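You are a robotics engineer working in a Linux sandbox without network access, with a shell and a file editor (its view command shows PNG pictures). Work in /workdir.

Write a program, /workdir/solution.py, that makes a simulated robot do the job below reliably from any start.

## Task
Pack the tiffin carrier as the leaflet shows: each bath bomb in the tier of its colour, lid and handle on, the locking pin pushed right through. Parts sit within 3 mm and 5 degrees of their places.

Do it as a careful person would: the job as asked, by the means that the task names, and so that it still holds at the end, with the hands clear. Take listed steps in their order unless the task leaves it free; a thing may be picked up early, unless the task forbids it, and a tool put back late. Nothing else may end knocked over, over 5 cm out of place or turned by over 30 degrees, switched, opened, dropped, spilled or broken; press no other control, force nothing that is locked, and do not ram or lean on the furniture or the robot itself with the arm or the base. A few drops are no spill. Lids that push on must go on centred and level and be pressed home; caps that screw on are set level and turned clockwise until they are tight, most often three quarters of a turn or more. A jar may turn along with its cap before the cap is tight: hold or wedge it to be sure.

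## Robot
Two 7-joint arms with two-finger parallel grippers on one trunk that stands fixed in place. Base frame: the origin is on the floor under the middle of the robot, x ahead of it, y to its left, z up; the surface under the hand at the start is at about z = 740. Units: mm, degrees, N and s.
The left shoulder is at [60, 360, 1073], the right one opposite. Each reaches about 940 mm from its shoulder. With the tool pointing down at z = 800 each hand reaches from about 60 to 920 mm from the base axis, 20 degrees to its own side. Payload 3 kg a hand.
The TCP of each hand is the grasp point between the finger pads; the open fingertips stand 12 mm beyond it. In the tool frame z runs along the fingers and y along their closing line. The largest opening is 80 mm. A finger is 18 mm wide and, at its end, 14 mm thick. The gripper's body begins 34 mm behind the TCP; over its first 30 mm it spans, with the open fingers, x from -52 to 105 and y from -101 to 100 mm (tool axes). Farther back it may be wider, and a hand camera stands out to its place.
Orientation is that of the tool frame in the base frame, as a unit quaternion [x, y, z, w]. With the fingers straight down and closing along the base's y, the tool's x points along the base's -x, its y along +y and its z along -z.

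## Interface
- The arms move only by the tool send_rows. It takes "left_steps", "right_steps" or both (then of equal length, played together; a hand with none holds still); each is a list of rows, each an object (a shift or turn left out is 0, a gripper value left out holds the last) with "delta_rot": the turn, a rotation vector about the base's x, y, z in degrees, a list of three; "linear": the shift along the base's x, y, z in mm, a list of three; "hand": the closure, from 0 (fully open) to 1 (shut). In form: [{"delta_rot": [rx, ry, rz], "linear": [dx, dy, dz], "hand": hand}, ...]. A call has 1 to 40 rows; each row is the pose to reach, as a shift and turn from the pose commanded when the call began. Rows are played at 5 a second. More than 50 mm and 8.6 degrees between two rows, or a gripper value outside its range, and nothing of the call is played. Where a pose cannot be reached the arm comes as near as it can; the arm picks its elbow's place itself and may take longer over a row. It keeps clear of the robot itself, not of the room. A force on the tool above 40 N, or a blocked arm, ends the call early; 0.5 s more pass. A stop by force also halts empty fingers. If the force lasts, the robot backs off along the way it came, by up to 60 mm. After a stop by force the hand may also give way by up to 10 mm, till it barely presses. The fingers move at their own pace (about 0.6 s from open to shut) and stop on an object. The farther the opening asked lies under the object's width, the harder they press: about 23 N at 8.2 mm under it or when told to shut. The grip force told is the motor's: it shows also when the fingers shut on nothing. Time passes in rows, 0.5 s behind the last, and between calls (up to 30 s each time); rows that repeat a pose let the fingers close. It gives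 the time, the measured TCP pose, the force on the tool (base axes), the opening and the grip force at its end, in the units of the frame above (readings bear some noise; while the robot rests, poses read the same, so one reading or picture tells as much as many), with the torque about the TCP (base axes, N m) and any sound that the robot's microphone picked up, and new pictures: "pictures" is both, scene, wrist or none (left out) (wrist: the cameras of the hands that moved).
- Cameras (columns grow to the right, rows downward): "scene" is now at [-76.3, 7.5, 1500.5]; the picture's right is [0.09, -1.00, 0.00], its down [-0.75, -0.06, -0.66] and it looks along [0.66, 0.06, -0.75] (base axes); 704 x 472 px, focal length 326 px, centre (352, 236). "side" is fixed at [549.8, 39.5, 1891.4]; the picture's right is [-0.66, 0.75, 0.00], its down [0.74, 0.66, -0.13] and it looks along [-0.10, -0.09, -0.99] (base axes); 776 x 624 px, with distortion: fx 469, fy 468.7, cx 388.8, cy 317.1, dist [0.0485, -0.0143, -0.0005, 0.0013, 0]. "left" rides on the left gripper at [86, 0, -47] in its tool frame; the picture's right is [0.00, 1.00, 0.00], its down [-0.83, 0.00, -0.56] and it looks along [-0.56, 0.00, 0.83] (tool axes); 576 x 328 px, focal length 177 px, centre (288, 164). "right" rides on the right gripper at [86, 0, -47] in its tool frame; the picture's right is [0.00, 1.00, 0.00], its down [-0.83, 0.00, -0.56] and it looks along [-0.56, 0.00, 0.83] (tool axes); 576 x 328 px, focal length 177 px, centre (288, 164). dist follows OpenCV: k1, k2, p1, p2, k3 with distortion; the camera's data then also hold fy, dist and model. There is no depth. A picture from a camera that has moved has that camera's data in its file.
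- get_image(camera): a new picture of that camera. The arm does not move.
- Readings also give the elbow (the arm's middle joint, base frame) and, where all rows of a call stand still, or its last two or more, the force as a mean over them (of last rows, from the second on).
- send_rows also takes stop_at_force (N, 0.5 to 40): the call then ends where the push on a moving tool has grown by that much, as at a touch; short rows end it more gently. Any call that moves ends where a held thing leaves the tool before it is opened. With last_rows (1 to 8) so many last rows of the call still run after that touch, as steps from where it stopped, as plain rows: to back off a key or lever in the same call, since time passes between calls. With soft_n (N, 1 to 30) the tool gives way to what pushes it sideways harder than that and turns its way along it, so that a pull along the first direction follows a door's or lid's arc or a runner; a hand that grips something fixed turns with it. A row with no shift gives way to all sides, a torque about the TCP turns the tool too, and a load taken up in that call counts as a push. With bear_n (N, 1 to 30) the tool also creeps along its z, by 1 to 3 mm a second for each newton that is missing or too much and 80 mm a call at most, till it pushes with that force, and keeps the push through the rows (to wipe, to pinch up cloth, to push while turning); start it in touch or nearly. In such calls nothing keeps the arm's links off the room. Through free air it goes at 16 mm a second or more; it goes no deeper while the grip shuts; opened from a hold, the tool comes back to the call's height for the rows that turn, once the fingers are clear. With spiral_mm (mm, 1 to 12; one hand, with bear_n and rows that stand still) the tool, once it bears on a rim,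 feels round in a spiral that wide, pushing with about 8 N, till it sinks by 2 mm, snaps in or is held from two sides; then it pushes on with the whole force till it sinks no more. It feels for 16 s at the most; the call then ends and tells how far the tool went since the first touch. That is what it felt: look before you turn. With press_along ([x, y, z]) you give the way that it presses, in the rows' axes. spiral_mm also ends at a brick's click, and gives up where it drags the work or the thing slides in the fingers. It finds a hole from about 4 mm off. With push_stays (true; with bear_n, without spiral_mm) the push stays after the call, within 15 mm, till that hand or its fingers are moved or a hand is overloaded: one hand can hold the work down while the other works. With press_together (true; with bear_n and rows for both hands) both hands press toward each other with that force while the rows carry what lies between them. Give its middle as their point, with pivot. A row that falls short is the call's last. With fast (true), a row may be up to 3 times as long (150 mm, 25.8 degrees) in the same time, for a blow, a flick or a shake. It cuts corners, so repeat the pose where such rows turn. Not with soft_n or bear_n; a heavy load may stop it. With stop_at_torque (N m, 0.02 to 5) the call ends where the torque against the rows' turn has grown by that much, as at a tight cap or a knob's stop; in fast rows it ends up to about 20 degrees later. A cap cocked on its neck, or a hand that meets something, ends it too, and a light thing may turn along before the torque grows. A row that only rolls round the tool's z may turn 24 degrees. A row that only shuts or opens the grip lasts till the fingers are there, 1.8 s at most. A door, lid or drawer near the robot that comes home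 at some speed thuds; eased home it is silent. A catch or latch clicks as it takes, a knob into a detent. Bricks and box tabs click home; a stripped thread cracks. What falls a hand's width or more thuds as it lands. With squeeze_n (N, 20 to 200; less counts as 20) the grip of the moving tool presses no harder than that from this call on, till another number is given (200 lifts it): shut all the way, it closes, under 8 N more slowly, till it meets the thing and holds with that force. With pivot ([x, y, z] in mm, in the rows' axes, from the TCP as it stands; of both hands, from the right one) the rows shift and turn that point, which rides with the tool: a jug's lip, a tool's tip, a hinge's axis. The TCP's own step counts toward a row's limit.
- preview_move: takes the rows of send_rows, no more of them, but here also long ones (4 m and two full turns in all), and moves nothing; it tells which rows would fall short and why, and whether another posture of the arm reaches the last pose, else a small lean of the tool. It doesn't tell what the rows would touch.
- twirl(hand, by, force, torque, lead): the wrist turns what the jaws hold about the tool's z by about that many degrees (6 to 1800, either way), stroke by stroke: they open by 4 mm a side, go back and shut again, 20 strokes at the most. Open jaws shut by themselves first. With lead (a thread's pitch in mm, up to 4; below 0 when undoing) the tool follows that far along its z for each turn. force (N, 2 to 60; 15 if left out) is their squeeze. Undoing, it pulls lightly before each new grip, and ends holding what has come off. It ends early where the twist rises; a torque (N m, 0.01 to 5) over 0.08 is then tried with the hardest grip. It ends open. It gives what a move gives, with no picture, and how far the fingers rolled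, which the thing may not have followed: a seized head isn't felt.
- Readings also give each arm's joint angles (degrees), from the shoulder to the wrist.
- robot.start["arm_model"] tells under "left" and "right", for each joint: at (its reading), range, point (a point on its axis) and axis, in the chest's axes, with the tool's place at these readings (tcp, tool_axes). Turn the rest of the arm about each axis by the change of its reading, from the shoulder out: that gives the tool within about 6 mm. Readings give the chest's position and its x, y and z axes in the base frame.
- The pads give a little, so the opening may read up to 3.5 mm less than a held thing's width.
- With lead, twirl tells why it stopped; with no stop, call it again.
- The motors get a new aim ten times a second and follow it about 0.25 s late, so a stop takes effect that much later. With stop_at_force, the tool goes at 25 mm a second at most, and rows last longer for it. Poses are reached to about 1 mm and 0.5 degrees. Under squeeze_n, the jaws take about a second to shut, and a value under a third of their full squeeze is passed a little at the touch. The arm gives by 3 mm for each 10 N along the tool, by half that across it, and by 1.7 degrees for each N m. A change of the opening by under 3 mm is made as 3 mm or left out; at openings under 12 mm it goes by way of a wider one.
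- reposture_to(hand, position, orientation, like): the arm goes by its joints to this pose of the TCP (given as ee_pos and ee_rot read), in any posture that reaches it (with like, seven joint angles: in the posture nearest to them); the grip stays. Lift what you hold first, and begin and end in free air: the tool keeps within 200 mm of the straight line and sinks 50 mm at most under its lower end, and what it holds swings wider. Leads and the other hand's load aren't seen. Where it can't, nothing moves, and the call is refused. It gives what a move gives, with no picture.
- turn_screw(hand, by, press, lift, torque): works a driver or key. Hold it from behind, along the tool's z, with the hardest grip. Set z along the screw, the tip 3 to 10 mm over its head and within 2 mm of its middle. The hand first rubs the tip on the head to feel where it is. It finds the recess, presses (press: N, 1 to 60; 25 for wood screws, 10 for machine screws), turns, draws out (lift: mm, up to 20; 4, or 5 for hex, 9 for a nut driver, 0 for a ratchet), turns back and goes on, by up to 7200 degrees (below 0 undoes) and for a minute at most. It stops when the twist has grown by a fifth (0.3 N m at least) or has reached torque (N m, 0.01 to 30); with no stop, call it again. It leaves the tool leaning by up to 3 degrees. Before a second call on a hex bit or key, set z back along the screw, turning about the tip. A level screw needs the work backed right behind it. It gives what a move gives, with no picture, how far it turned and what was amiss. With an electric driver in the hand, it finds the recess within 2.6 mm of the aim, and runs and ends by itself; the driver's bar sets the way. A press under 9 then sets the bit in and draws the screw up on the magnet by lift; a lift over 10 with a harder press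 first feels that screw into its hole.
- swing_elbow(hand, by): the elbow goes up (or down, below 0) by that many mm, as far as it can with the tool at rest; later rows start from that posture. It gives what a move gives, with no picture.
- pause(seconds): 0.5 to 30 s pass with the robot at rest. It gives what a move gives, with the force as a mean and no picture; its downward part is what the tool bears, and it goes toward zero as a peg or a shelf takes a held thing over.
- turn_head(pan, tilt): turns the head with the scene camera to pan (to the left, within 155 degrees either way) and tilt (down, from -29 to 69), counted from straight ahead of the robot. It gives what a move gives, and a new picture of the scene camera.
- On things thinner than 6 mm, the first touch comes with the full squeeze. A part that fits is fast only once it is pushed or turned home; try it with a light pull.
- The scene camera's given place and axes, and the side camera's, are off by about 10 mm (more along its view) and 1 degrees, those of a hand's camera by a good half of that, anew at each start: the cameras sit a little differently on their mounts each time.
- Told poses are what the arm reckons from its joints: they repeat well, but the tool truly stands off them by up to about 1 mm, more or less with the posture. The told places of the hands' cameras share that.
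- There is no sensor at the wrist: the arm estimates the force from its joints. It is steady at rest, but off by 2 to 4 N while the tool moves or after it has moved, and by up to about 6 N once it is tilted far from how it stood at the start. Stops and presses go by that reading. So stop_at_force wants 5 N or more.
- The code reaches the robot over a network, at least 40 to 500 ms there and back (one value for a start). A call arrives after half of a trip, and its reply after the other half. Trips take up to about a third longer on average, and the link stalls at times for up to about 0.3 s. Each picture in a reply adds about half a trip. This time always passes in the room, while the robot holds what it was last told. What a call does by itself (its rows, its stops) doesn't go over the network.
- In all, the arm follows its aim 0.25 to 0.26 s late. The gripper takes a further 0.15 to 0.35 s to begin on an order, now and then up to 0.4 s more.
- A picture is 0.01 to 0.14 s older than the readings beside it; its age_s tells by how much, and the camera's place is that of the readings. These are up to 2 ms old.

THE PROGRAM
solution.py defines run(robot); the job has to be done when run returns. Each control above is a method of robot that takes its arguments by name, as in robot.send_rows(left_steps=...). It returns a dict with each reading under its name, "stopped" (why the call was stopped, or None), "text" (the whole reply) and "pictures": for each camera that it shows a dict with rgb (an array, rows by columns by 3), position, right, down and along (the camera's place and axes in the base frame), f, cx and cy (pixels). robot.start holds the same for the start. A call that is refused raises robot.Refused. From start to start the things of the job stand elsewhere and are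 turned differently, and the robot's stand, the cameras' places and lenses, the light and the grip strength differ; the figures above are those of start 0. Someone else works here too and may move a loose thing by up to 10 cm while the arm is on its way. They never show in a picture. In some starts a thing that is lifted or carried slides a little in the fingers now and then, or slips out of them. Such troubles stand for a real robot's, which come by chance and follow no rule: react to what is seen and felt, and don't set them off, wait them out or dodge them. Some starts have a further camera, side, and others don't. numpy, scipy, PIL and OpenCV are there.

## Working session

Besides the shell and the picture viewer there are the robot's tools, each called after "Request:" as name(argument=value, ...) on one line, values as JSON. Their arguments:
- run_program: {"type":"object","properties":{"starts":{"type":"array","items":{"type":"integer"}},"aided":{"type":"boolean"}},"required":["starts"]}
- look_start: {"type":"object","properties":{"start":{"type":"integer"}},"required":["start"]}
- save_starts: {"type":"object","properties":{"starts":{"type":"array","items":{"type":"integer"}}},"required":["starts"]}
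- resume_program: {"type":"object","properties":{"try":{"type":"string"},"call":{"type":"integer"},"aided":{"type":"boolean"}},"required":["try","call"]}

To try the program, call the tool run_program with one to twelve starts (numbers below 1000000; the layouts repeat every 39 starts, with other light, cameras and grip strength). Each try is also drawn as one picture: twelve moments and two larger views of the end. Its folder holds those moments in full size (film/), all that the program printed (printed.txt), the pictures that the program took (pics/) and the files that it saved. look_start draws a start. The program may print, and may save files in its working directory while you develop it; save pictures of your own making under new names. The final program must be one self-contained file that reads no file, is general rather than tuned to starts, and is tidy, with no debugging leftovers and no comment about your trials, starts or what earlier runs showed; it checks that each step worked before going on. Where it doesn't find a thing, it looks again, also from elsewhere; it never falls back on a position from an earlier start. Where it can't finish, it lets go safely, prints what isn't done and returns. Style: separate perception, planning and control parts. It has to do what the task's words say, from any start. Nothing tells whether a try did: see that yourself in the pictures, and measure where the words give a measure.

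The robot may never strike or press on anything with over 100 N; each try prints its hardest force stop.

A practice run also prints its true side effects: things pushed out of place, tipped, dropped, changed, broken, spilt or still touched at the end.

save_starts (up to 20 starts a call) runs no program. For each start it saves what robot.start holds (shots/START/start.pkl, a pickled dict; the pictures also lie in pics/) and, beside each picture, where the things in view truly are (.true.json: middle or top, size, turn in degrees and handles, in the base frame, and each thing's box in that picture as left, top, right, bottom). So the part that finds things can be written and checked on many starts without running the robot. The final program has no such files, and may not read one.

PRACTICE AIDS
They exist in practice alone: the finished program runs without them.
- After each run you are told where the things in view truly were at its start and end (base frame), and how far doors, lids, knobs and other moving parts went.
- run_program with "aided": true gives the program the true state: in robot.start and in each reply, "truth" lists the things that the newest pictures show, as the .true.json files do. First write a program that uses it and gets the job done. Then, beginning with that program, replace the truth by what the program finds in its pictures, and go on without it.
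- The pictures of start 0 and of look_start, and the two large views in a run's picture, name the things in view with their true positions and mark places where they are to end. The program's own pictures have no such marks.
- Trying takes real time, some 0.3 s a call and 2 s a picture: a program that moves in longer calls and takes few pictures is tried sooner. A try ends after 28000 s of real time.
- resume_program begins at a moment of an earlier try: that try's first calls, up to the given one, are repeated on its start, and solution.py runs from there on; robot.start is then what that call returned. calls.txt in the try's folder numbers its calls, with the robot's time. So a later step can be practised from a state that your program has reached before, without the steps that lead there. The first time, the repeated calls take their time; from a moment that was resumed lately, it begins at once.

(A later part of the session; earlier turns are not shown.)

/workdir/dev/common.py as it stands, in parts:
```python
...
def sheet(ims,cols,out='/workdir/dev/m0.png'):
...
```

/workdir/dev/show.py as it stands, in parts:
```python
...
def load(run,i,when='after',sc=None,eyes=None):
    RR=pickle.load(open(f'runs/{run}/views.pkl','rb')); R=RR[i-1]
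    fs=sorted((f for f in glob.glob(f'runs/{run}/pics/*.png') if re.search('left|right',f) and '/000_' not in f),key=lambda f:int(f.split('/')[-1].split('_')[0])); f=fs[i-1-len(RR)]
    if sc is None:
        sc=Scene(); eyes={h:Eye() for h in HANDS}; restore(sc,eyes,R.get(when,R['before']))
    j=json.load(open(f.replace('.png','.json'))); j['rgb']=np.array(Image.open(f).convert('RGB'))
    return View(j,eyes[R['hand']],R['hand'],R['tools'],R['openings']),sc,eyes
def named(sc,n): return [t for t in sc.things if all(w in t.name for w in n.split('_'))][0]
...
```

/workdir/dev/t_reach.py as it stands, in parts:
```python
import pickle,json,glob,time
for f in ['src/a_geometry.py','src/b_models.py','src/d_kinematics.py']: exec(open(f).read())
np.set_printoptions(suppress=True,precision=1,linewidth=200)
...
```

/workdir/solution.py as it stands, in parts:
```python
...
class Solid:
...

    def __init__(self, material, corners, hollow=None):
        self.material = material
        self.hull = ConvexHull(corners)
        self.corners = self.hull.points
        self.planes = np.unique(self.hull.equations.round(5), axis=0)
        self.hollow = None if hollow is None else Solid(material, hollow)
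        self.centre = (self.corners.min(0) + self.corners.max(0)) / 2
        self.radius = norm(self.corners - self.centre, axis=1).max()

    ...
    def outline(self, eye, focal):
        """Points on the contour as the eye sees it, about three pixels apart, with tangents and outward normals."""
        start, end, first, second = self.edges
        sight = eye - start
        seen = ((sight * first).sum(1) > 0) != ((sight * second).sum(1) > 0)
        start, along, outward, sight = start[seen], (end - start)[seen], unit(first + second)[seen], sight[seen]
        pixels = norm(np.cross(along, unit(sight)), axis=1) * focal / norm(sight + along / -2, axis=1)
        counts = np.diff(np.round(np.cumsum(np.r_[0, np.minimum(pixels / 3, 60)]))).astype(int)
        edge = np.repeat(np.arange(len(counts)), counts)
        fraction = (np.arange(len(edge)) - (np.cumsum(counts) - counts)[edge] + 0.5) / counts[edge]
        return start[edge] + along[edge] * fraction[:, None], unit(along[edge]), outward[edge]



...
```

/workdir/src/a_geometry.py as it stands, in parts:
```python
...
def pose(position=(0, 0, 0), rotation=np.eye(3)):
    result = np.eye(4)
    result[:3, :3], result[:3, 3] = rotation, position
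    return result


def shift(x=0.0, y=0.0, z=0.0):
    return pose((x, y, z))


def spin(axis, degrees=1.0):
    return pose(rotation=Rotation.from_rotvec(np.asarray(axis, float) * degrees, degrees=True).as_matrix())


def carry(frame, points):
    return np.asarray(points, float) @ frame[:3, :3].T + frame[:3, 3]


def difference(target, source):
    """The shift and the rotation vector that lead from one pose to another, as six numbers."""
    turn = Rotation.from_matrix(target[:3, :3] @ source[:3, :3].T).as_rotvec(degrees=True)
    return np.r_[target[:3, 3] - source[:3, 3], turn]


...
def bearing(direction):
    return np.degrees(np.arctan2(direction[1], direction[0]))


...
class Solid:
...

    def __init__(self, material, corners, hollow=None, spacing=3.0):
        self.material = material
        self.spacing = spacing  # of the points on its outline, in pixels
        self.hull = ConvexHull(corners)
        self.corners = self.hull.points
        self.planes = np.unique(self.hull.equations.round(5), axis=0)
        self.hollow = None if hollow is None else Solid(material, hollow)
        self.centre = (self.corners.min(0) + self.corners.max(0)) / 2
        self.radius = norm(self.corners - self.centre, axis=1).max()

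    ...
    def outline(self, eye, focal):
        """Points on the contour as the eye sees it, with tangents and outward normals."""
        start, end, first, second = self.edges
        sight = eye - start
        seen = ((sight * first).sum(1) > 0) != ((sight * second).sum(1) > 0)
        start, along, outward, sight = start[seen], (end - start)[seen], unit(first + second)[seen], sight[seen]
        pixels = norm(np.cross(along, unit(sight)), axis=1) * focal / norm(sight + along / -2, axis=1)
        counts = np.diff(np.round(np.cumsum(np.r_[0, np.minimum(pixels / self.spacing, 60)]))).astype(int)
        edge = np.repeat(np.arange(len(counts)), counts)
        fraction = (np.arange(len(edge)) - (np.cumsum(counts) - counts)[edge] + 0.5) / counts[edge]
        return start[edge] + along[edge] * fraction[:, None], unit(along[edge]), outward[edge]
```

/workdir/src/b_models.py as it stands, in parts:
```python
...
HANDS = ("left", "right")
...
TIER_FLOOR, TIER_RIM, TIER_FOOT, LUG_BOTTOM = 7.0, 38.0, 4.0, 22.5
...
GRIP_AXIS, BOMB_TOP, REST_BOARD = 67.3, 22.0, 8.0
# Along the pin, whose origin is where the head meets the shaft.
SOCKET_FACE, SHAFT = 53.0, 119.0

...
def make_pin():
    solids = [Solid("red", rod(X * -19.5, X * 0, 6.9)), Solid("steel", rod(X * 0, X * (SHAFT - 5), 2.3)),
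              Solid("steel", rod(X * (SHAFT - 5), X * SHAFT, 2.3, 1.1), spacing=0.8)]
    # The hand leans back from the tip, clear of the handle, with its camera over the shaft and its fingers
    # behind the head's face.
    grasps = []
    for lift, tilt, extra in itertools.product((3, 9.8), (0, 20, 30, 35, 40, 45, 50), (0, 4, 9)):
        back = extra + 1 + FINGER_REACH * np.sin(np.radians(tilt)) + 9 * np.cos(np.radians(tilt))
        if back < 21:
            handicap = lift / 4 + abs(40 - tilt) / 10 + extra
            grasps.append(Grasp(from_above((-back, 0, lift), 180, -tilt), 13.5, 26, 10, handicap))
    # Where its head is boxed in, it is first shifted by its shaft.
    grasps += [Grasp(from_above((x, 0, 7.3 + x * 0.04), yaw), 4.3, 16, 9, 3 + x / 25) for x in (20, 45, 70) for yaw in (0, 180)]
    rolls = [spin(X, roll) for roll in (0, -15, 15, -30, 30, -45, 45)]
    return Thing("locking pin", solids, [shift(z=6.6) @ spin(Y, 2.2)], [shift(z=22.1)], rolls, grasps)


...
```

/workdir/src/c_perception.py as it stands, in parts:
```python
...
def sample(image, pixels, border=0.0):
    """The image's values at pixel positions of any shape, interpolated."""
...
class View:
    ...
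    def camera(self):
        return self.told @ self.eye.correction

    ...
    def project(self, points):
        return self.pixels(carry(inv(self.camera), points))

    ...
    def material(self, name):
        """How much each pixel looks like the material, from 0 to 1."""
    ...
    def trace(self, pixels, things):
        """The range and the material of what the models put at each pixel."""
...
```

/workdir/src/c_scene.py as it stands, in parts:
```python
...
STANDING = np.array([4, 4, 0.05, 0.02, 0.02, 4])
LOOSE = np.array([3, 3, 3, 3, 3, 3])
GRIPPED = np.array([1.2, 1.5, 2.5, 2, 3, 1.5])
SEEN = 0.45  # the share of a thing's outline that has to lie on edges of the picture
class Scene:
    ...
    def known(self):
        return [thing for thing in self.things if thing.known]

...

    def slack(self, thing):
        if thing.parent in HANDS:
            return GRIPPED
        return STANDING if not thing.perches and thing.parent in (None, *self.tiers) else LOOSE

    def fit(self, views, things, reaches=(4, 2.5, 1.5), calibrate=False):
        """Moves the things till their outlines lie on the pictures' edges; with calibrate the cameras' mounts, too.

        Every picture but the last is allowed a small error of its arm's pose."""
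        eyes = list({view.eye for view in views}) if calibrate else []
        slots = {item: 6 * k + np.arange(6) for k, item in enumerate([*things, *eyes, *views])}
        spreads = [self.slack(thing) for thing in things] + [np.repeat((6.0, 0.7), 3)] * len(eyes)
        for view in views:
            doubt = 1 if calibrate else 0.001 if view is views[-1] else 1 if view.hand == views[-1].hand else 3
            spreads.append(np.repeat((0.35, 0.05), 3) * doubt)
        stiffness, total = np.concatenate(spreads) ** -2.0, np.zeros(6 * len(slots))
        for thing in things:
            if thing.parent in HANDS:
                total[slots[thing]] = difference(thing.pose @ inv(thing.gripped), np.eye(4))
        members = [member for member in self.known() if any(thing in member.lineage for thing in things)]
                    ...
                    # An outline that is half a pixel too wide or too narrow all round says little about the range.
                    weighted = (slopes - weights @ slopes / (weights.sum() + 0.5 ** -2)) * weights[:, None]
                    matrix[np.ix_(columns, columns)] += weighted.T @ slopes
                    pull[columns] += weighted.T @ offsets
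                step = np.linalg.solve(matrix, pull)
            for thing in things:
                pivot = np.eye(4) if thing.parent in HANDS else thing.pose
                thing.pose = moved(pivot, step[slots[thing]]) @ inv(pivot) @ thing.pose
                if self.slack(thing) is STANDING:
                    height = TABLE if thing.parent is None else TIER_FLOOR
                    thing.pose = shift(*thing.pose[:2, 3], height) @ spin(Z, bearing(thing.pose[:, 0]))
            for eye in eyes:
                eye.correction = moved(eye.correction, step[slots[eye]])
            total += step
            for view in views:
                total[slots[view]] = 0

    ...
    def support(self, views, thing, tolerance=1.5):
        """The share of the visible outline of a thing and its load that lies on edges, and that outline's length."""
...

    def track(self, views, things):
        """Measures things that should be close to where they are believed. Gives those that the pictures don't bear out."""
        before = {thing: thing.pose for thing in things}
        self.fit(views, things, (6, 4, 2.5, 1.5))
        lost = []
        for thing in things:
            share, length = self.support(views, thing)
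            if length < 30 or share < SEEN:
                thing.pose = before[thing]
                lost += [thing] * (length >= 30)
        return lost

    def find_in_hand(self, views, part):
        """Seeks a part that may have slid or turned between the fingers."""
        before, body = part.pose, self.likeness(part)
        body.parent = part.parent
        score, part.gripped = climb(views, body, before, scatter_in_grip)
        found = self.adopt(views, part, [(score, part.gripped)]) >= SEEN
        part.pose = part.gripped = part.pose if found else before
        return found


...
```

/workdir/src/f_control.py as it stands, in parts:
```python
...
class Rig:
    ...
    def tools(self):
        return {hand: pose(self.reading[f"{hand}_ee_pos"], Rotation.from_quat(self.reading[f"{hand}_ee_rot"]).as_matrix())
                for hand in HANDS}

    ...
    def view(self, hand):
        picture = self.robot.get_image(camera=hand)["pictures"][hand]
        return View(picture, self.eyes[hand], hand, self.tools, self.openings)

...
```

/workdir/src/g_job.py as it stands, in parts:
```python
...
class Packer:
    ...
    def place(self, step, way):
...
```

```bash
cd /workdir && python - <<'E'
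p='src/c_scene.py'; s=open(p).read()
a=s.index("    def slack("); b=s.index("    def fit(")
s=s[:a]+'''    def slack(self, thing, views):
        """Height and lean are left to a fit only where they are open, and on the table only with several pictures."""
        if thing.parent in HANDS:
            return GRIPPED
        return LOOSE if thing.parent is self.frame or (thing.perches and len(views) > 2) else STANDING

'''+s[b:]
s=s.replace("spreads = [self.slack(thing) for thing in things]","spreads = [self.slack(thing, views) for thing in things]")
s=s.replace("                if self.slack(thing) is STANDING:\n","                if self.slack(thing, views) is STANDING and not thing.perches:\n")
a=s.index("    def track("); b=s.index("    def find_in_hand(")
s=s[:a]+'''    def track(self, views, thing, drag=0):
        """Measures a thing that should be close to where it is believed, or else dragged a part of the given way.

        Gives False if the pictures don't bear it out. A fit from farther off has to be clearly the better one."""
        before, best = thing.pose, (-1, 0, 0, None)
        trials = [(before, (2.5, 1.5), 1.1), (before, (6, 4, 2.5, 1.5), 1)]
        if norm(drag) > 5:
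            trials += [(pose(drag * part) @ before, (4, 2.5, 1.5), 1) for part in (0.25, 0.5, 0.75, 1)]
        if thing is self.pin and thing.parent in HANDS:  # all that shows of a turn in the fingers is at its tip
            trials += [(spin(Y, pitch) @ before, (3, 1.5), 1) for pitch in (-12, -8, -4, 4, 8, 12)]
        for thing.pose, reaches, favour in trials:
            self.fit(views, [thing], reaches)
            share, length = self.support(views, thing)
            best = max(best, (favour * share * (length + 5), share, length, thing.pose), key=lambda trial: trial[0])
            if len(trials) == 2 and share > 0.8:
                break
        _, share, length, fitted = best
        thing.pose = fitted if share >= SEEN and length >= 20 else before
        return share >= SEEN or length < 20

    def find_in_tier(self, view, bomb):
        """Finds a bath bomb in its tier, which has the same colour, by the pattern embossed on its top."""
        cell, tier = 0.5, bomb.parent
        grid = np.mgrid[-50:50:cell, -50:50:cell].transpose(1, 2, 0)
        points = carry(view.place(tier), np.dstack([grid, np.full(grid.shape[:2], TIER_FLOOR + BOMB_TOP - 1)]))
        pixels = view.project(points)
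        ranges = view.trace(pixels[::4, ::4].reshape(-1, 2), [thing for thing in self.known() if thing is not bomb])[0]
        clear = ranges.reshape(50, 50) > norm(points[::4, ::4] - view.camera[:3, 3], axis=-1)
        clear = np.kron(clear, np.ones((4, 4))) * sample(view.open_sight, pixels) * (norm(grid, axis=-1) < 42)
        clear = cv2.erode(clear, np.ones((11, 11)))
        logs = np.log(sample(view.rgb, pixels).max(-1) + 10)
        relief = cv2.GaussianBlur(np.abs(cv2.GaussianBlur(logs, (0, 0), 1) - cv2.GaussianBlur(logs, (0, 0), 3)), (0, 0), 2)
        rough = np.clip(relief / max(np.percentile(relief[clear > 0.5], 80), 0.02), 0, 0.8) if clear.sum() > 100 else relief

        def mean_over(inner, outer):
            radii = norm(np.mgrid[-64:65, -64:65], axis=0) * cell
            ring = ((radii >= inner) & (radii < outer)).astype(float)
            return cv2.filter2D(rough * clear, -1, ring) / (cv2.filter2D(clear, -1, ring) + 0.02 * ring.sum())

        score = mean_over(0, 18) + mean_over(18, 24) - 2 * mean_over(26, 31)
        score[norm(grid, axis=-1) > 18] = 0
        bomb.pose = shift(*grid.reshape(-1, 2)[score.argmax()], TIER_FLOOR)
        return score.max()

'''+s[b:]
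open(p,'w').write(s)
E
cat > dev/t_bomb.py <<'E'
exec(open('/workdir/dev/show.py').read().split("if __name__")[0])
for i,n in ((27,'green'),(44,'yellow'),(61,'pink'),(79,'blue'),(37,'green'),(54,'yellow'),(71,'pink'),(90,'blue'),(28,'green'),(45,'yellow'),(62,'pink'),(80,'blue'),(31,'green'),(48,'yellow'),(65,'pink'),(83,'blue'),(25,'green'),(42,'yellow'),(59,'pink'),(76,'blue')):
    v,sc,_=load('022_start0',i); t=named(sc,n+'_tier'); b=named(sc,n+'_bomb'); was=b.parent; b.parent=t; t0=time.time(); r=sc.find_in_tier(v,b)
    print(i,n,'held' if was in HANDS else '',round(r,2),b.pose[:2,3],(inv(v.camera)@v.place(t))[:3,:3]@b.pose[:3,3]*(1,1,0),round(time.time()-t0,2))
for i,dr in ((23,18),(21,11),(13,11),(5,11)):
    v,sc,_=load('023_start0',i,'before'); sc.handle.pose=shift(z=164.5); p0=sc.frame.pose; t0=time.time()
    r=sc.track([v],sc.frame,v.place(sc.pin)[:3,0]*(1,1,0)*dr); print(i,r,difference(sc.frame.pose,p0),sc.support([v],sc.frame),round(time.time()-t0,1))
    sc.pin.gripped=sc.pin.pose=load('023_start0',4)[1].pin.pose; p0=sc.pin.pose
    for tw in (0,5,-7):
        sc.pin.gripped=sc.pin.pose=spin(Y,tw)@p0; t0=time.time(); r=sc.track([v],sc.pin); print('   pin',tw,r,difference(sc.pin.pose,p0),'tip',carry(sc.pin.pose,X*119)-carry(p0,X*119),sc.support([v],sc.pin),round(time.time()-t0,1))
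E
python dev/t_bomb.py 2>&1 | sed 's/np.float64//g; s/0000[0-9]*//g' | cut -c1-150
```

```text
27 green  0.78 [-1.5  1. ] [ 0.35  5.46 -0.  ] 0.07
44 yellow  0.68 [-1.5  1.5] [-0.14  5.74 -0.  ] 0.05
61 pink  0.63 [ 1.5 -3. ] [-0.16  6.79 -0.  ] 0.05
79 blue  0.73 [1.5 0. ] [ 1.09  5.01 -0.  ] 0.04
37 green  0.59 [-2.   0.5] [-0.39  5.55 -0.  ] 0.04
54 yellow  0.64 [-3. -1.] [ 1.01  6.39 -0.  ] 0.04
71 pink  0.69 [4.  0.5] [ 0.45  7.32 -0.  ] 0.04
90 blue  0.76 [-2.  1.] [-1.24  5.6  -0.  ] 0.05
28 green  0.68 [-0.5  0. ] [ 0.04  4.35 -0.  ] 0.05
45 yellow  0.6 [-2.  -0.5] [ 0.62  5.59 -0.  ] 0.04
62 pink  0.55 [ 2.5 -0.5] [-0.48  6.05 -0.  ] 0.04
80 blue  0.67 [-1.  1.] [-0.92  4.78 -0.  ] 0.04
31 green  0.98 [-1.5 -1.5] [ 1.65  5.13 -0.  ] 0.04
48 yellow  0.92 [-3.5 -2. ] [ 2.    6.81 -0.  ] 0.04
65 pink  0.95 [ 2.5 -3. ] [-2.98  6.1  -0.  ] 0.04
83 blue  0.94 [-2.  3.] [-3.14  5.58 -0.  ] 0.04
25 green held 0.21 [14.5 10.5] [-17.28   0.83  -0.  ] 0.04
42 yellow held 0.3 [14.5 10.5] [-17.47   0.67  -0.  ] 0.04
59 pink held 0.24 [-16.  -4.] [-15.93   0.53  -0.  ] 0.04
76 blue held 0.25 [-15.5  -9. ] [-16.8   -0.57  -0.  ] 0.04
23 True [ 0.92 10.58  0.    0.    0.    0.72] ((0.5353159851301115), 264) 1.4
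   pin 0 True [-0.24  0.21  0.64  0.26  0.56 -0.19] tip [ 0.57 -0.46 -0.18] ((0.8134328358208955), 129) 0.2
   pin 5 True [ 0.92  0.24 -0.07  0.18  4.92 -0.15] tip [ 7.83 -0.24 -7.6 ] ((0.7605633802816901), 137) 0.1
   pin -7 True [ 0.62  0.22  0.13  0.22  0.96 -0.16] tip [ 2.02 -0.34 -1.29] ((0.8235294117647058), 131) 0.1
21 True [-0.03  0.06  0.    0.    0.    1.08] ((0.5961538461538461), 255) 1.3
   pin 0 True [-0.36  0.2   0.57 -0.1   0.32  0.03] tip [0.11 0.4  0.1 ] ((0.8759124087591241), 132) 0.2
   pin 5 True [-0.6   0.2   0.73 -0.11  0.57  0.03] tip [ 0.23  0.39 -0.12] ((0.8768115942028986), 133) 0.2
   pin -7 True [-1.33  0.08  1.   -0.31 -5.88  0.17] tip [-10.39   0.8    9.17] ((0.816793893129771), 126) 0.2
13 True [-0.4  -0.38  0.    0.    0.    0.97] ((0.5911111111111111), 220) 1.8
   pin 0 True [-0.42 -0.41  1.04 -0.17 -1.13  0.17] tip [-2.1   0.09  2.68] ((0.762962962962963), 130) 0.2
   pin 5 True [-1.69 -0.43  1.69 -0.17 -4.3   0.19] tip [-8.25  0.1   7.77] ((0.823076923076923), 125) 0.2
   pin -7 True [-1.51 -0.45  1.47 -0.2  -5.72  0.19] tip [-10.32   0.11   9.44] ((0.8307692307692308), 125) 0.2
5 True [-0.17 -0.72  0.    0.    0.    1.06] ((0.5636363636363636), 215) 1.8
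   pin 0 True [-0.09  0.05  0.26 -0.19  0.32  0.11] tip [ 0.37  0.49 -0.21] ((0.8467153284671532), 132) 0.2
   pin 5 True [-0.59  0.04  0.52 -0.18  0.63  0.11] tip [ 0.32  0.46 -0.41] ((0.8478260869565217), 133) 0.2
   pin -7 True [ 0.44  0.05 -0.03 -0.22 -0.1   0.1 ] tip [0.3  0.52 0.11] ((0.8613138686131386), 132) 0.2
```

```bash
cd /workdir && cat > dev/t_bomb.py <<'E'
exec(open('/workdir/dev/show.py').read().split("if __name__")[0])
p0=load('023_start0',4)[1].pin.pose
for i in (4,5,11,13,21):
    v,sc,_=load('023_start0',i); F=v.tools['right']@p0; xs=np.arange(110,127,1.0)
    print(i,(sample(v.material('steel'),v.project(carry(F,np.outer(xs,X))))*9.9).astype(int),sample(v.rgb,v.project(carry(F,np.outer(xs,X)))).mean(-1).astype(int))
ims=[];prof=[]
for i,n in ((27,'green'),(44,'yellow'),(61,'pink'),(79,'blue'),(37,'green'),(54,'yellow'),(71,'pink'),(90,'blue'),(48,'yellow'),(65,'pink')):
    v,sc,_=load('022_start0',i); t=named(sc,n+'_tier'); F=v.place(t); e=carry(inv(F),v.camera[:3,3]); F=F@spin(Z,bearing(e))
    g=np.mgrid[-45:45:0.4,-45:45:0.4].transpose(1,2,0); P=carry(F,np.dstack([g,np.full(g.shape[:2],27.5)]))
    im=np.clip(sample(v.rgb,v.project(P))*1.6,0,255).astype(np.uint8).copy()
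    for a in range(0,360,10): cv2.circle(im,(int(112.5+23.3/.4*np.cos(np.radians(a))),int(112.5+23.3/.4*np.sin(np.radians(a)))),0,(255,255,255))
    ims.append(Image.fromarray(im))
sheet(ims,5)
E
python dev/t_bomb.py
```

```text
4 [9 9 9 9 9 9 9 9 9 9 7 0 0 0 0 0 0] [133 133 136 135 133 132 130 129 129 124 117 102 101 102 103 103 103]
5 [9 9 9 9 9 9 9 9 9 8 2 0 0 0 0 0 0] [100  99 101  98  96  98  96  94  90  88  78  54  42  44  44  42  70]
11 [9 9 9 9 9 9 9 9 9 6 0 0 0 0 0 0 0] [103 105 106 103 103 102  99  94  92  88  81  52  48  49  51  49  44]
13 [6 4 3 0 0 0 0 0 0 0 0 0 0 0 0 0 0] [74 72 77 71 66 61 57 55 53 52 47 26 12 26 24 25 27]
21 [9 9 9 9 9 9 9 9 9 9 3 0 0 0 0 0 0] [106 106 108 108 110 108 107 103 103 103  99  47  33  84 154  86  63]
```

View /workdir/dev/m0.png

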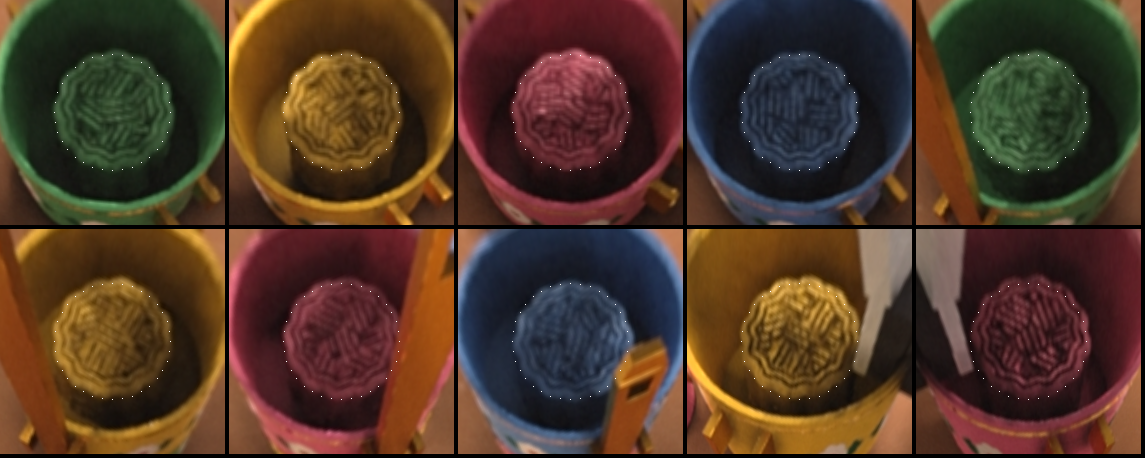

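```bash
cd /workdir && python - <<'E'
p='src/a_geometry.py'; s=open(p).read()
s=s.replace('''hollow=None, spacing=3.0):
        self.material = material
        self.spacing = spacing  # of the points on its outline, in pixels
''','''hollow=None):
        self.material = material
''').replace("pixels / self.spacing","pixels / 3").replace("as the eye sees it, with tangents","as the eye sees it, about three pixels apart, with tangents")
open(p,'w').write(s)
p='src/b_models.py'; s=open(p).read()
s=s.replace(", 2.3, 1.1), spacing=0.8)]",", 2.3, TIP_RADIUS))]").replace("SOCKET_FACE, SHAFT = 53.0, 119.0","SOCKET_FACE, SHAFT, TIP_RADIUS = 53.0, 119.3, 1.1")
s=s.replace("# Along the pin, whose origin is where the head meets the shaft.\n","# The handle's half length, and the pin, whose origin is where its head meets its shaft.\n")
open(p,'w').write(s)
p='src/c_scene.py'; s=open(p).read()
s=s.replace('''        if thing is self.pin and thing.parent in HANDS:  # all that shows of a turn in the fingers is at its tip
            trials += [(spin(Y, pitch) @ before, (3, 1.5), 1) for pitch in (-12, -8, -4, 4, 8, 12)]
''','')
a=s.index("    def find_in_tier("); b=s.index("    def find_in_hand(")
s=s[:a]+'''    def find_in_tier(self, view, bomb):
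        """Finds a bath bomb in its tier of the same colour. Its top shows as an embossed disc, brighter than the rest."""
        cell, others = 0.5, [thing for thing in self.known() if thing is not bomb]
        grid = np.mgrid[-50:50:cell, -50:50:cell].transpose(1, 2, 0)
        points = carry(view.place(bomb.parent), np.dstack([grid, np.full(grid.shape[:2], TIER_FLOOR + BOMB_TOP - 1)]))
        pixels, ranges = view.project(points), norm(points - view.camera[:3, 3], axis=-1)[::4, ::4]
        clear = view.trace(pixels[::4, ::4].reshape(-1, 2), others)[0].reshape(ranges.shape) > ranges
        clear = cv2.erode(np.kron(clear, np.ones((4, 4))) * sample(view.open_sight, pixels), np.ones((9, 9)))
        brightness = np.log(sample(view.rgb, pixels).max(-1) + 10)
        relief = np.abs(brightness - cv2.GaussianBlur(brightness, (0, 0), 3))

        def mean(values, inner, outer):
            radii = norm(np.mgrid[-60:61, -60:61], axis=0) * cell
            ring = ((radii >= inner) & (radii < outer)).astype(float)
            return cv2.filter2D(values * clear, -1, ring) / (cv2.filter2D(clear, -1, ring) + 1e-6)

        score = (mean(brightness, 21, 23.5) - mean(brightness, 23.5, 26)) * (norm(grid, axis=-1) < 18)
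        best = np.unravel_index(score.argmax(), score.shape)
        bomb.pose = shift(*grid[best], TIER_FLOOR)
        return score[best], mean(relief, 0, 18)[best]

    def level_pin(self, view):
        """Turns the held pin about the fingers' closing line till its tip lies where its shaft ends in the picture."""
        pin, tool = self.pin, view.tools[self.pin.parent]
        poses = [spin(Y, pitch) @ pin.pose for pitch in np.arange(-15, 15, 0.15)]
        tips = view.project(np.array([carry(tool @ held, (SHAFT, 0, TIP_RADIUS)) for held in poses]))
        outward = np.argsort(norm(tips - view.project(view.place(pin)[:3, 3]), axis=1))
        outward = outward[sample(view.open_sight, tips[outward]) > 0.99]
        logs = np.log(sample(view.rgb, tips[outward]) + 10)
        edges = np.r_[0, 0, norm(logs[4:] - logs[:-4], axis=1), 0, 0]
        steel_end = np.cumsum(sample(view.material("steel"), tips[outward]) - 0.5).argmax()
        peaks = [k for k in range(max(steel_end - 5, 1), min(steel_end + 30, len(edges) - 1))
                 if edges[k] > max(0.15, edges[k - 1]) and edges[k] >= edges[k + 1]]
        if peaks:
            pin.pose = pin.gripped = poses[outward[peaks[0]]]
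        return bool(peaks)

'''+s[b:]
open(p,'w').write(s)
E
cat > dev/t_bomb.py <<'E'
exec(open('/workdir/dev/show.py').read().split("if __name__")[0])
for i,n in ((27,'green'),(44,'yellow'),(61,'pink'),(79,'blue'),(37,'green'),(54,'yellow'),(71,'pink'),(90,'blue'),(28,'green'),(45,'yellow'),(62,'pink'),(80,'blue'),(31,'green'),(48,'yellow'),(65,'pink'),(83,'blue'),(25,'green'),(42,'yellow'),(59,'pink'),(76,'blue'),(16,'pink'),(17,'pink'),(18,'pink'),(19,'yellow'),(20,'yellow')):
    v,sc,_=load('022_start0',i,'after' if i>20 else 'before'); t=named(sc,n+'_tier'); b=named(sc,n+'_bomb'); was=b.parent; b.parent=t; b.pose=shift(z=7); r=sc.find_in_tier(v,b)
    print(i,n,'EMPTY' if was is not t else '',np.round(r,3),b.pose[:2,3],end=' | ')
print()
p0=load('023_start0',4)[1].pin.pose
for i in (4,5,7,9,11,13,21):
    v,sc,_=load('023_start0',i,'after'); o=[]
    for tw in (0,5,-7):
        sc.pin.gripped=sc.pin.pose=spin(Y,tw)@p0; sc.track([v],sc.pin); r=sc.level_pin(v); o.append(f"{r} {(inv(p0)@sc.pin.pose@(119,0,0,1))[:3]-(119,0,0)}")
    print(i,*o)
E
python dev/t_bomb.py 2>&1
```

```text
27 green  [0.58 0.08] [-0.5  1. ] | 44 yellow  [0.51 0.06] [0.  0.5] | 61 pink  [0.58 0.06] [ 0.5 -1. ] | 79 blue  [0.58 0.07] [0.5 0. ] | 37 green  [0.54 0.07] [-0.5  0.5] | 54 yellow  [0.5  0.05] [-1. -1.] | 71 pink  [0.48 0.05] [ 1.  -0.5] | 90 blue  [0.52 0.06] [0.5 1. ] | 28 green  [0.56 0.07] [0.  0.5] | 45 yellow  [0.53 0.05] [0.  0.5] | 62 pink  [0.6  0.06] [ 0.5 -0.5] | 80 blue  [0.57 0.06] [0.  0.5] | 31 green  [0.46 0.12] [-0.5  0. ] | 48 yellow  [0.43 0.1 ] [-1.  -0.5] | 65 pink  [0.46 0.11] [ 1.  -1.5] | 83 blue  [0.42 0.11] [-0.5  1.5] | 25 green EMPTY [0.2  0.03] [-9.  14.5] | 42 yellow EMPTY [0.2  0.02] [-7.5 14.5] | 59 pink EMPTY [0.22 0.02] [14.5 -9.5] | 76 blue EMPTY [0.19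 0.02] [  8.  -14.5] | 16 pink EMPTY [ 0. -0.] [-1.  17.5] | 17 pink EMPTY [0.11 0.01] [-16.5   7. ] | 18 pink EMPTY [0.17 0.01] [-15.  -9.] | 19 yellow EMPTY [0.24 0.01] [ 11.5 -10. ] | 20 yellow EMPTY [0.28 0.01] [ -6.  -13.5] | 
4 True [-0.05  0.06 -0.26] True [-0.2   0.41 -1.28] True [-0.05  0.44 -1.91]
5 True [ 0.08 -0.62 -0.02] True [-0.01 -0.62  0.24] True [ 0.2  -0.62 -0.16]
7 True [ 0.37 -0.48 -0.35] True [ 0.24 -0.54 -0.08] True [ 0.54 -0.52 -0.58]
9 True [ 0.67 -0.27  0.28] True [ 0.46 -0.35 -0.01] True [ 0.97 -0.39 -0.38]
11 True [ 0.18 -0.36 -0.28] True [ 0.08 -0.29  0.09] True [ 0.36 -0.31 -0.25]
13 True [ 0.05 -0.1  -7.49] True [-0.16 -0.15 -7.26] True [ 0.16 -0.11 -7.85]
21 True [ 0.16 -0.48  0.27] True [ 0.06 -0.53  0.45] True [ 0.5  -0.74 -0.04]
```

```bash
cd /workdir; ls -la . src dev | head -100; wc -l src/*.py
```

```text
.:
total 120
drwxr-xr-x  8 agent agent  4096 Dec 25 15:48 .
drwxr-xr-x 22 root  root   4096 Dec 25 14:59 ..
drwxr-xr-x  2 agent agent  4096 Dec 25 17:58 dev
drwxr-xr-x  2 agent agent  4096 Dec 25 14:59 pics
drwxr-xr-x 34 agent agent  4096 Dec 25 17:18 runs
drwxr-xr-x 41 agent agent  4096 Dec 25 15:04 shots
-rw-r--r--  1 agent agent 86816 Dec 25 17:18 solution.py
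drwxr-xr-x  2 agent agent  4096 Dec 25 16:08 src
drwxr-xr-x  3 agent agent  4096 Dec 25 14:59 start0

dev:
total 7016
drwxr-xr-x 2 agent agent    4096 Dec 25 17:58 .
drwxr-xr-x 8 agent agent    4096 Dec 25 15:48 ..
-rw-r--r-- 1 agent agent 2326267 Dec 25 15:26 a.png
-rw-r--r-- 1 agent agent 1411455 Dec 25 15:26 b.png
-rw-r--r-- 1 agent agent    3412 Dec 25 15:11 ba0.py
-rw-r--r-- 1 agent agent     549 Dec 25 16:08 build.py
-rw-r--r-- 1 agent agent     293 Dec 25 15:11 cal0.pkl
-rw-r--r-- 1 agent agent     543 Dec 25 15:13 chroma.py
-rw-r--r-- 1 agent agent    1730 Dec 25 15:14 colstat.py
-rw-r--r-- 1 agent agent    2127 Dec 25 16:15 common.py
-rw-r--r-- 1 agent agent    6746 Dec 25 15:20 dimfit.py
-rw-r--r-- 1 agent agent    1292 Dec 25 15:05 e1.py
-rw-r--r-- 1 agent agent    2285 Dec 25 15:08 e2.py
-rw-r--r-- 1 agent agent    1679 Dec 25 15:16 e3.py
-rw-r--r-- 1 agent agent    2577 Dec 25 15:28 e4.py
-rw-r--r-- 1 agent agent    1951 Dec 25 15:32 e5.py
-rw-r--r-- 1 agent agent    1461 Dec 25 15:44 e6.py
-rw-r--r-- 1 agent agent     532 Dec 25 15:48 e7.py
-rw-r--r-- 1 agent agent     835 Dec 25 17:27 e8.py
-rw-r--r-- 1 agent agent    2886 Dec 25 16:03 found0.pkl
-rw-r--r-- 1 agent agent    2886 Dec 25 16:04 found11.pkl
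-rw-r--r-- 1 agent agent    2886 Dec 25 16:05 found16.pkl
-rw-r--r-- 1 agent agent    2886 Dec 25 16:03 found18.pkl
-rw-r--r-- 1 agent agent    2886 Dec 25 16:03 found19.pkl
-rw-r--r-- 1 agent agent    2886 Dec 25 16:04 found24.pkl
-rw-r--r-- 1 agent agent    2886 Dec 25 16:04 found27.pkl
-rw-r--r-- 1 agent agent    2886 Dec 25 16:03 found3.pkl
-rw-r--r-- 1 agent agent    2886 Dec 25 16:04 found34.pkl
-rw-r--r-- 1 agent agent    2886 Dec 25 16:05 found37.pkl
-rw-r--r-- 1 agent agent    2886 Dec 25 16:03 found4.pkl
-rw-r--r-- 1 agent agent    2886 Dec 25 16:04 found6.pkl
-rwxr-xr-x 1 agent agent     315 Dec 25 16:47 lg.sh
-rw-r--r-- 1 agent agent    2173 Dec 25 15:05 lib0.py
-rw-r--r-- 1 agent agent    1381 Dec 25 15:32 lib1.py
-rw-r--r-- 1 agent agent     765 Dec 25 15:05 list.py
-rw-r--r-- 1 agent agent  542270 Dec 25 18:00 m0.png
-rw-r--r-- 1 agent agent 2673572 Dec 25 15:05 m1.png
-rw-r--r-- 1 agent agent    2089 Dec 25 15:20 models_dev.py
-rw-r--r-- 1 agent agent     750 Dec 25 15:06 mont.py
-rw-r--r-- 1 agent agent     730 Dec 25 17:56 p0.txt
-rw-r--r-- 1 agent agent     923 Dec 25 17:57 p1.txt
-rw-r--r-- 1 agent agent    1415 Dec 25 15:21 rv.py
-rw-r--r-- 1 agent agent    1781 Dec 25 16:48 show.py
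-rw-r--r-- 1 agent agent     602 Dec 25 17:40 t_arm.py
-rw-r--r-- 1 agent agent     977 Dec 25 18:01 t_bomb.py
-rw-r--r-- 1 agent agent     919 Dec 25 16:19 t_cal.py
-rw-r--r-- 1 agent agent    1421 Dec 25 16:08 t_find.py
-rw-r--r-- 1 agent agent     635 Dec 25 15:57 t_ov.py
-rw-r--r-- 1 agent agent    2720 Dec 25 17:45 t_plan.py
-rw-r--r-- 1 agent agent     522 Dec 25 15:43 t_r2.py
-rw-r--r-- 1 agent agent    1274 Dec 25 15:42 t_reach.py
-rw-r--r-- 1 agent agent    1050 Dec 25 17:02 t_route.py
-rw-r--r-- 1 agent agent     875 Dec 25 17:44 t_why.py
-rw-r--r-- 1 agent agent     286 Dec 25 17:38 t_why2.py
-rw-r--r-- 1 agent agent    1715 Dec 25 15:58 t_yaw.py
-rw-r--r-- 1 agent agent    5268 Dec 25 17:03 tail.py
-rw-r--r-- 1 agent agent     183 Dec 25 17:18 x1.py

src:
total 108
drwxr-xr-x 2 agent agent  4096 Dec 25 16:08 .
drwxr-xr-x 8 agent agent  4096 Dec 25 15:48 ..
-rw-r--r-- 1 agent agent  7198 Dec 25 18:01 a_geometry.py
-rw-r--r-- 1 agent agent  8897 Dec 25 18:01 b_models.py
-rw-r--r-- 1 agent agent  9454 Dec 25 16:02 c_perception.py
-rw-r--r-- 1 agent agent 17398 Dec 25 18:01 c_scene.py
-rw-r--r-- 1 agent agent  5389 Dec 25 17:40 d_kinematics.py
-rw-r--r-- 1 agent agent 16634 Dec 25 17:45 e_planning.py
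-rw-r--r-- 1 agent agent  4358 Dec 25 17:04 f_control.py
-rw-r--r-- 1 agent agent 10781 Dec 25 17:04 g_job.py
  167 src/a_geometry.py
  183 src/b_models.py
  184 src/c_perception.py
  299 src/c_scene.py
   80 src/d_kinematics.py
  311 src/e_planning.py
   97 src/f_control.py
  241 src/g_job.py
 1562 total
```

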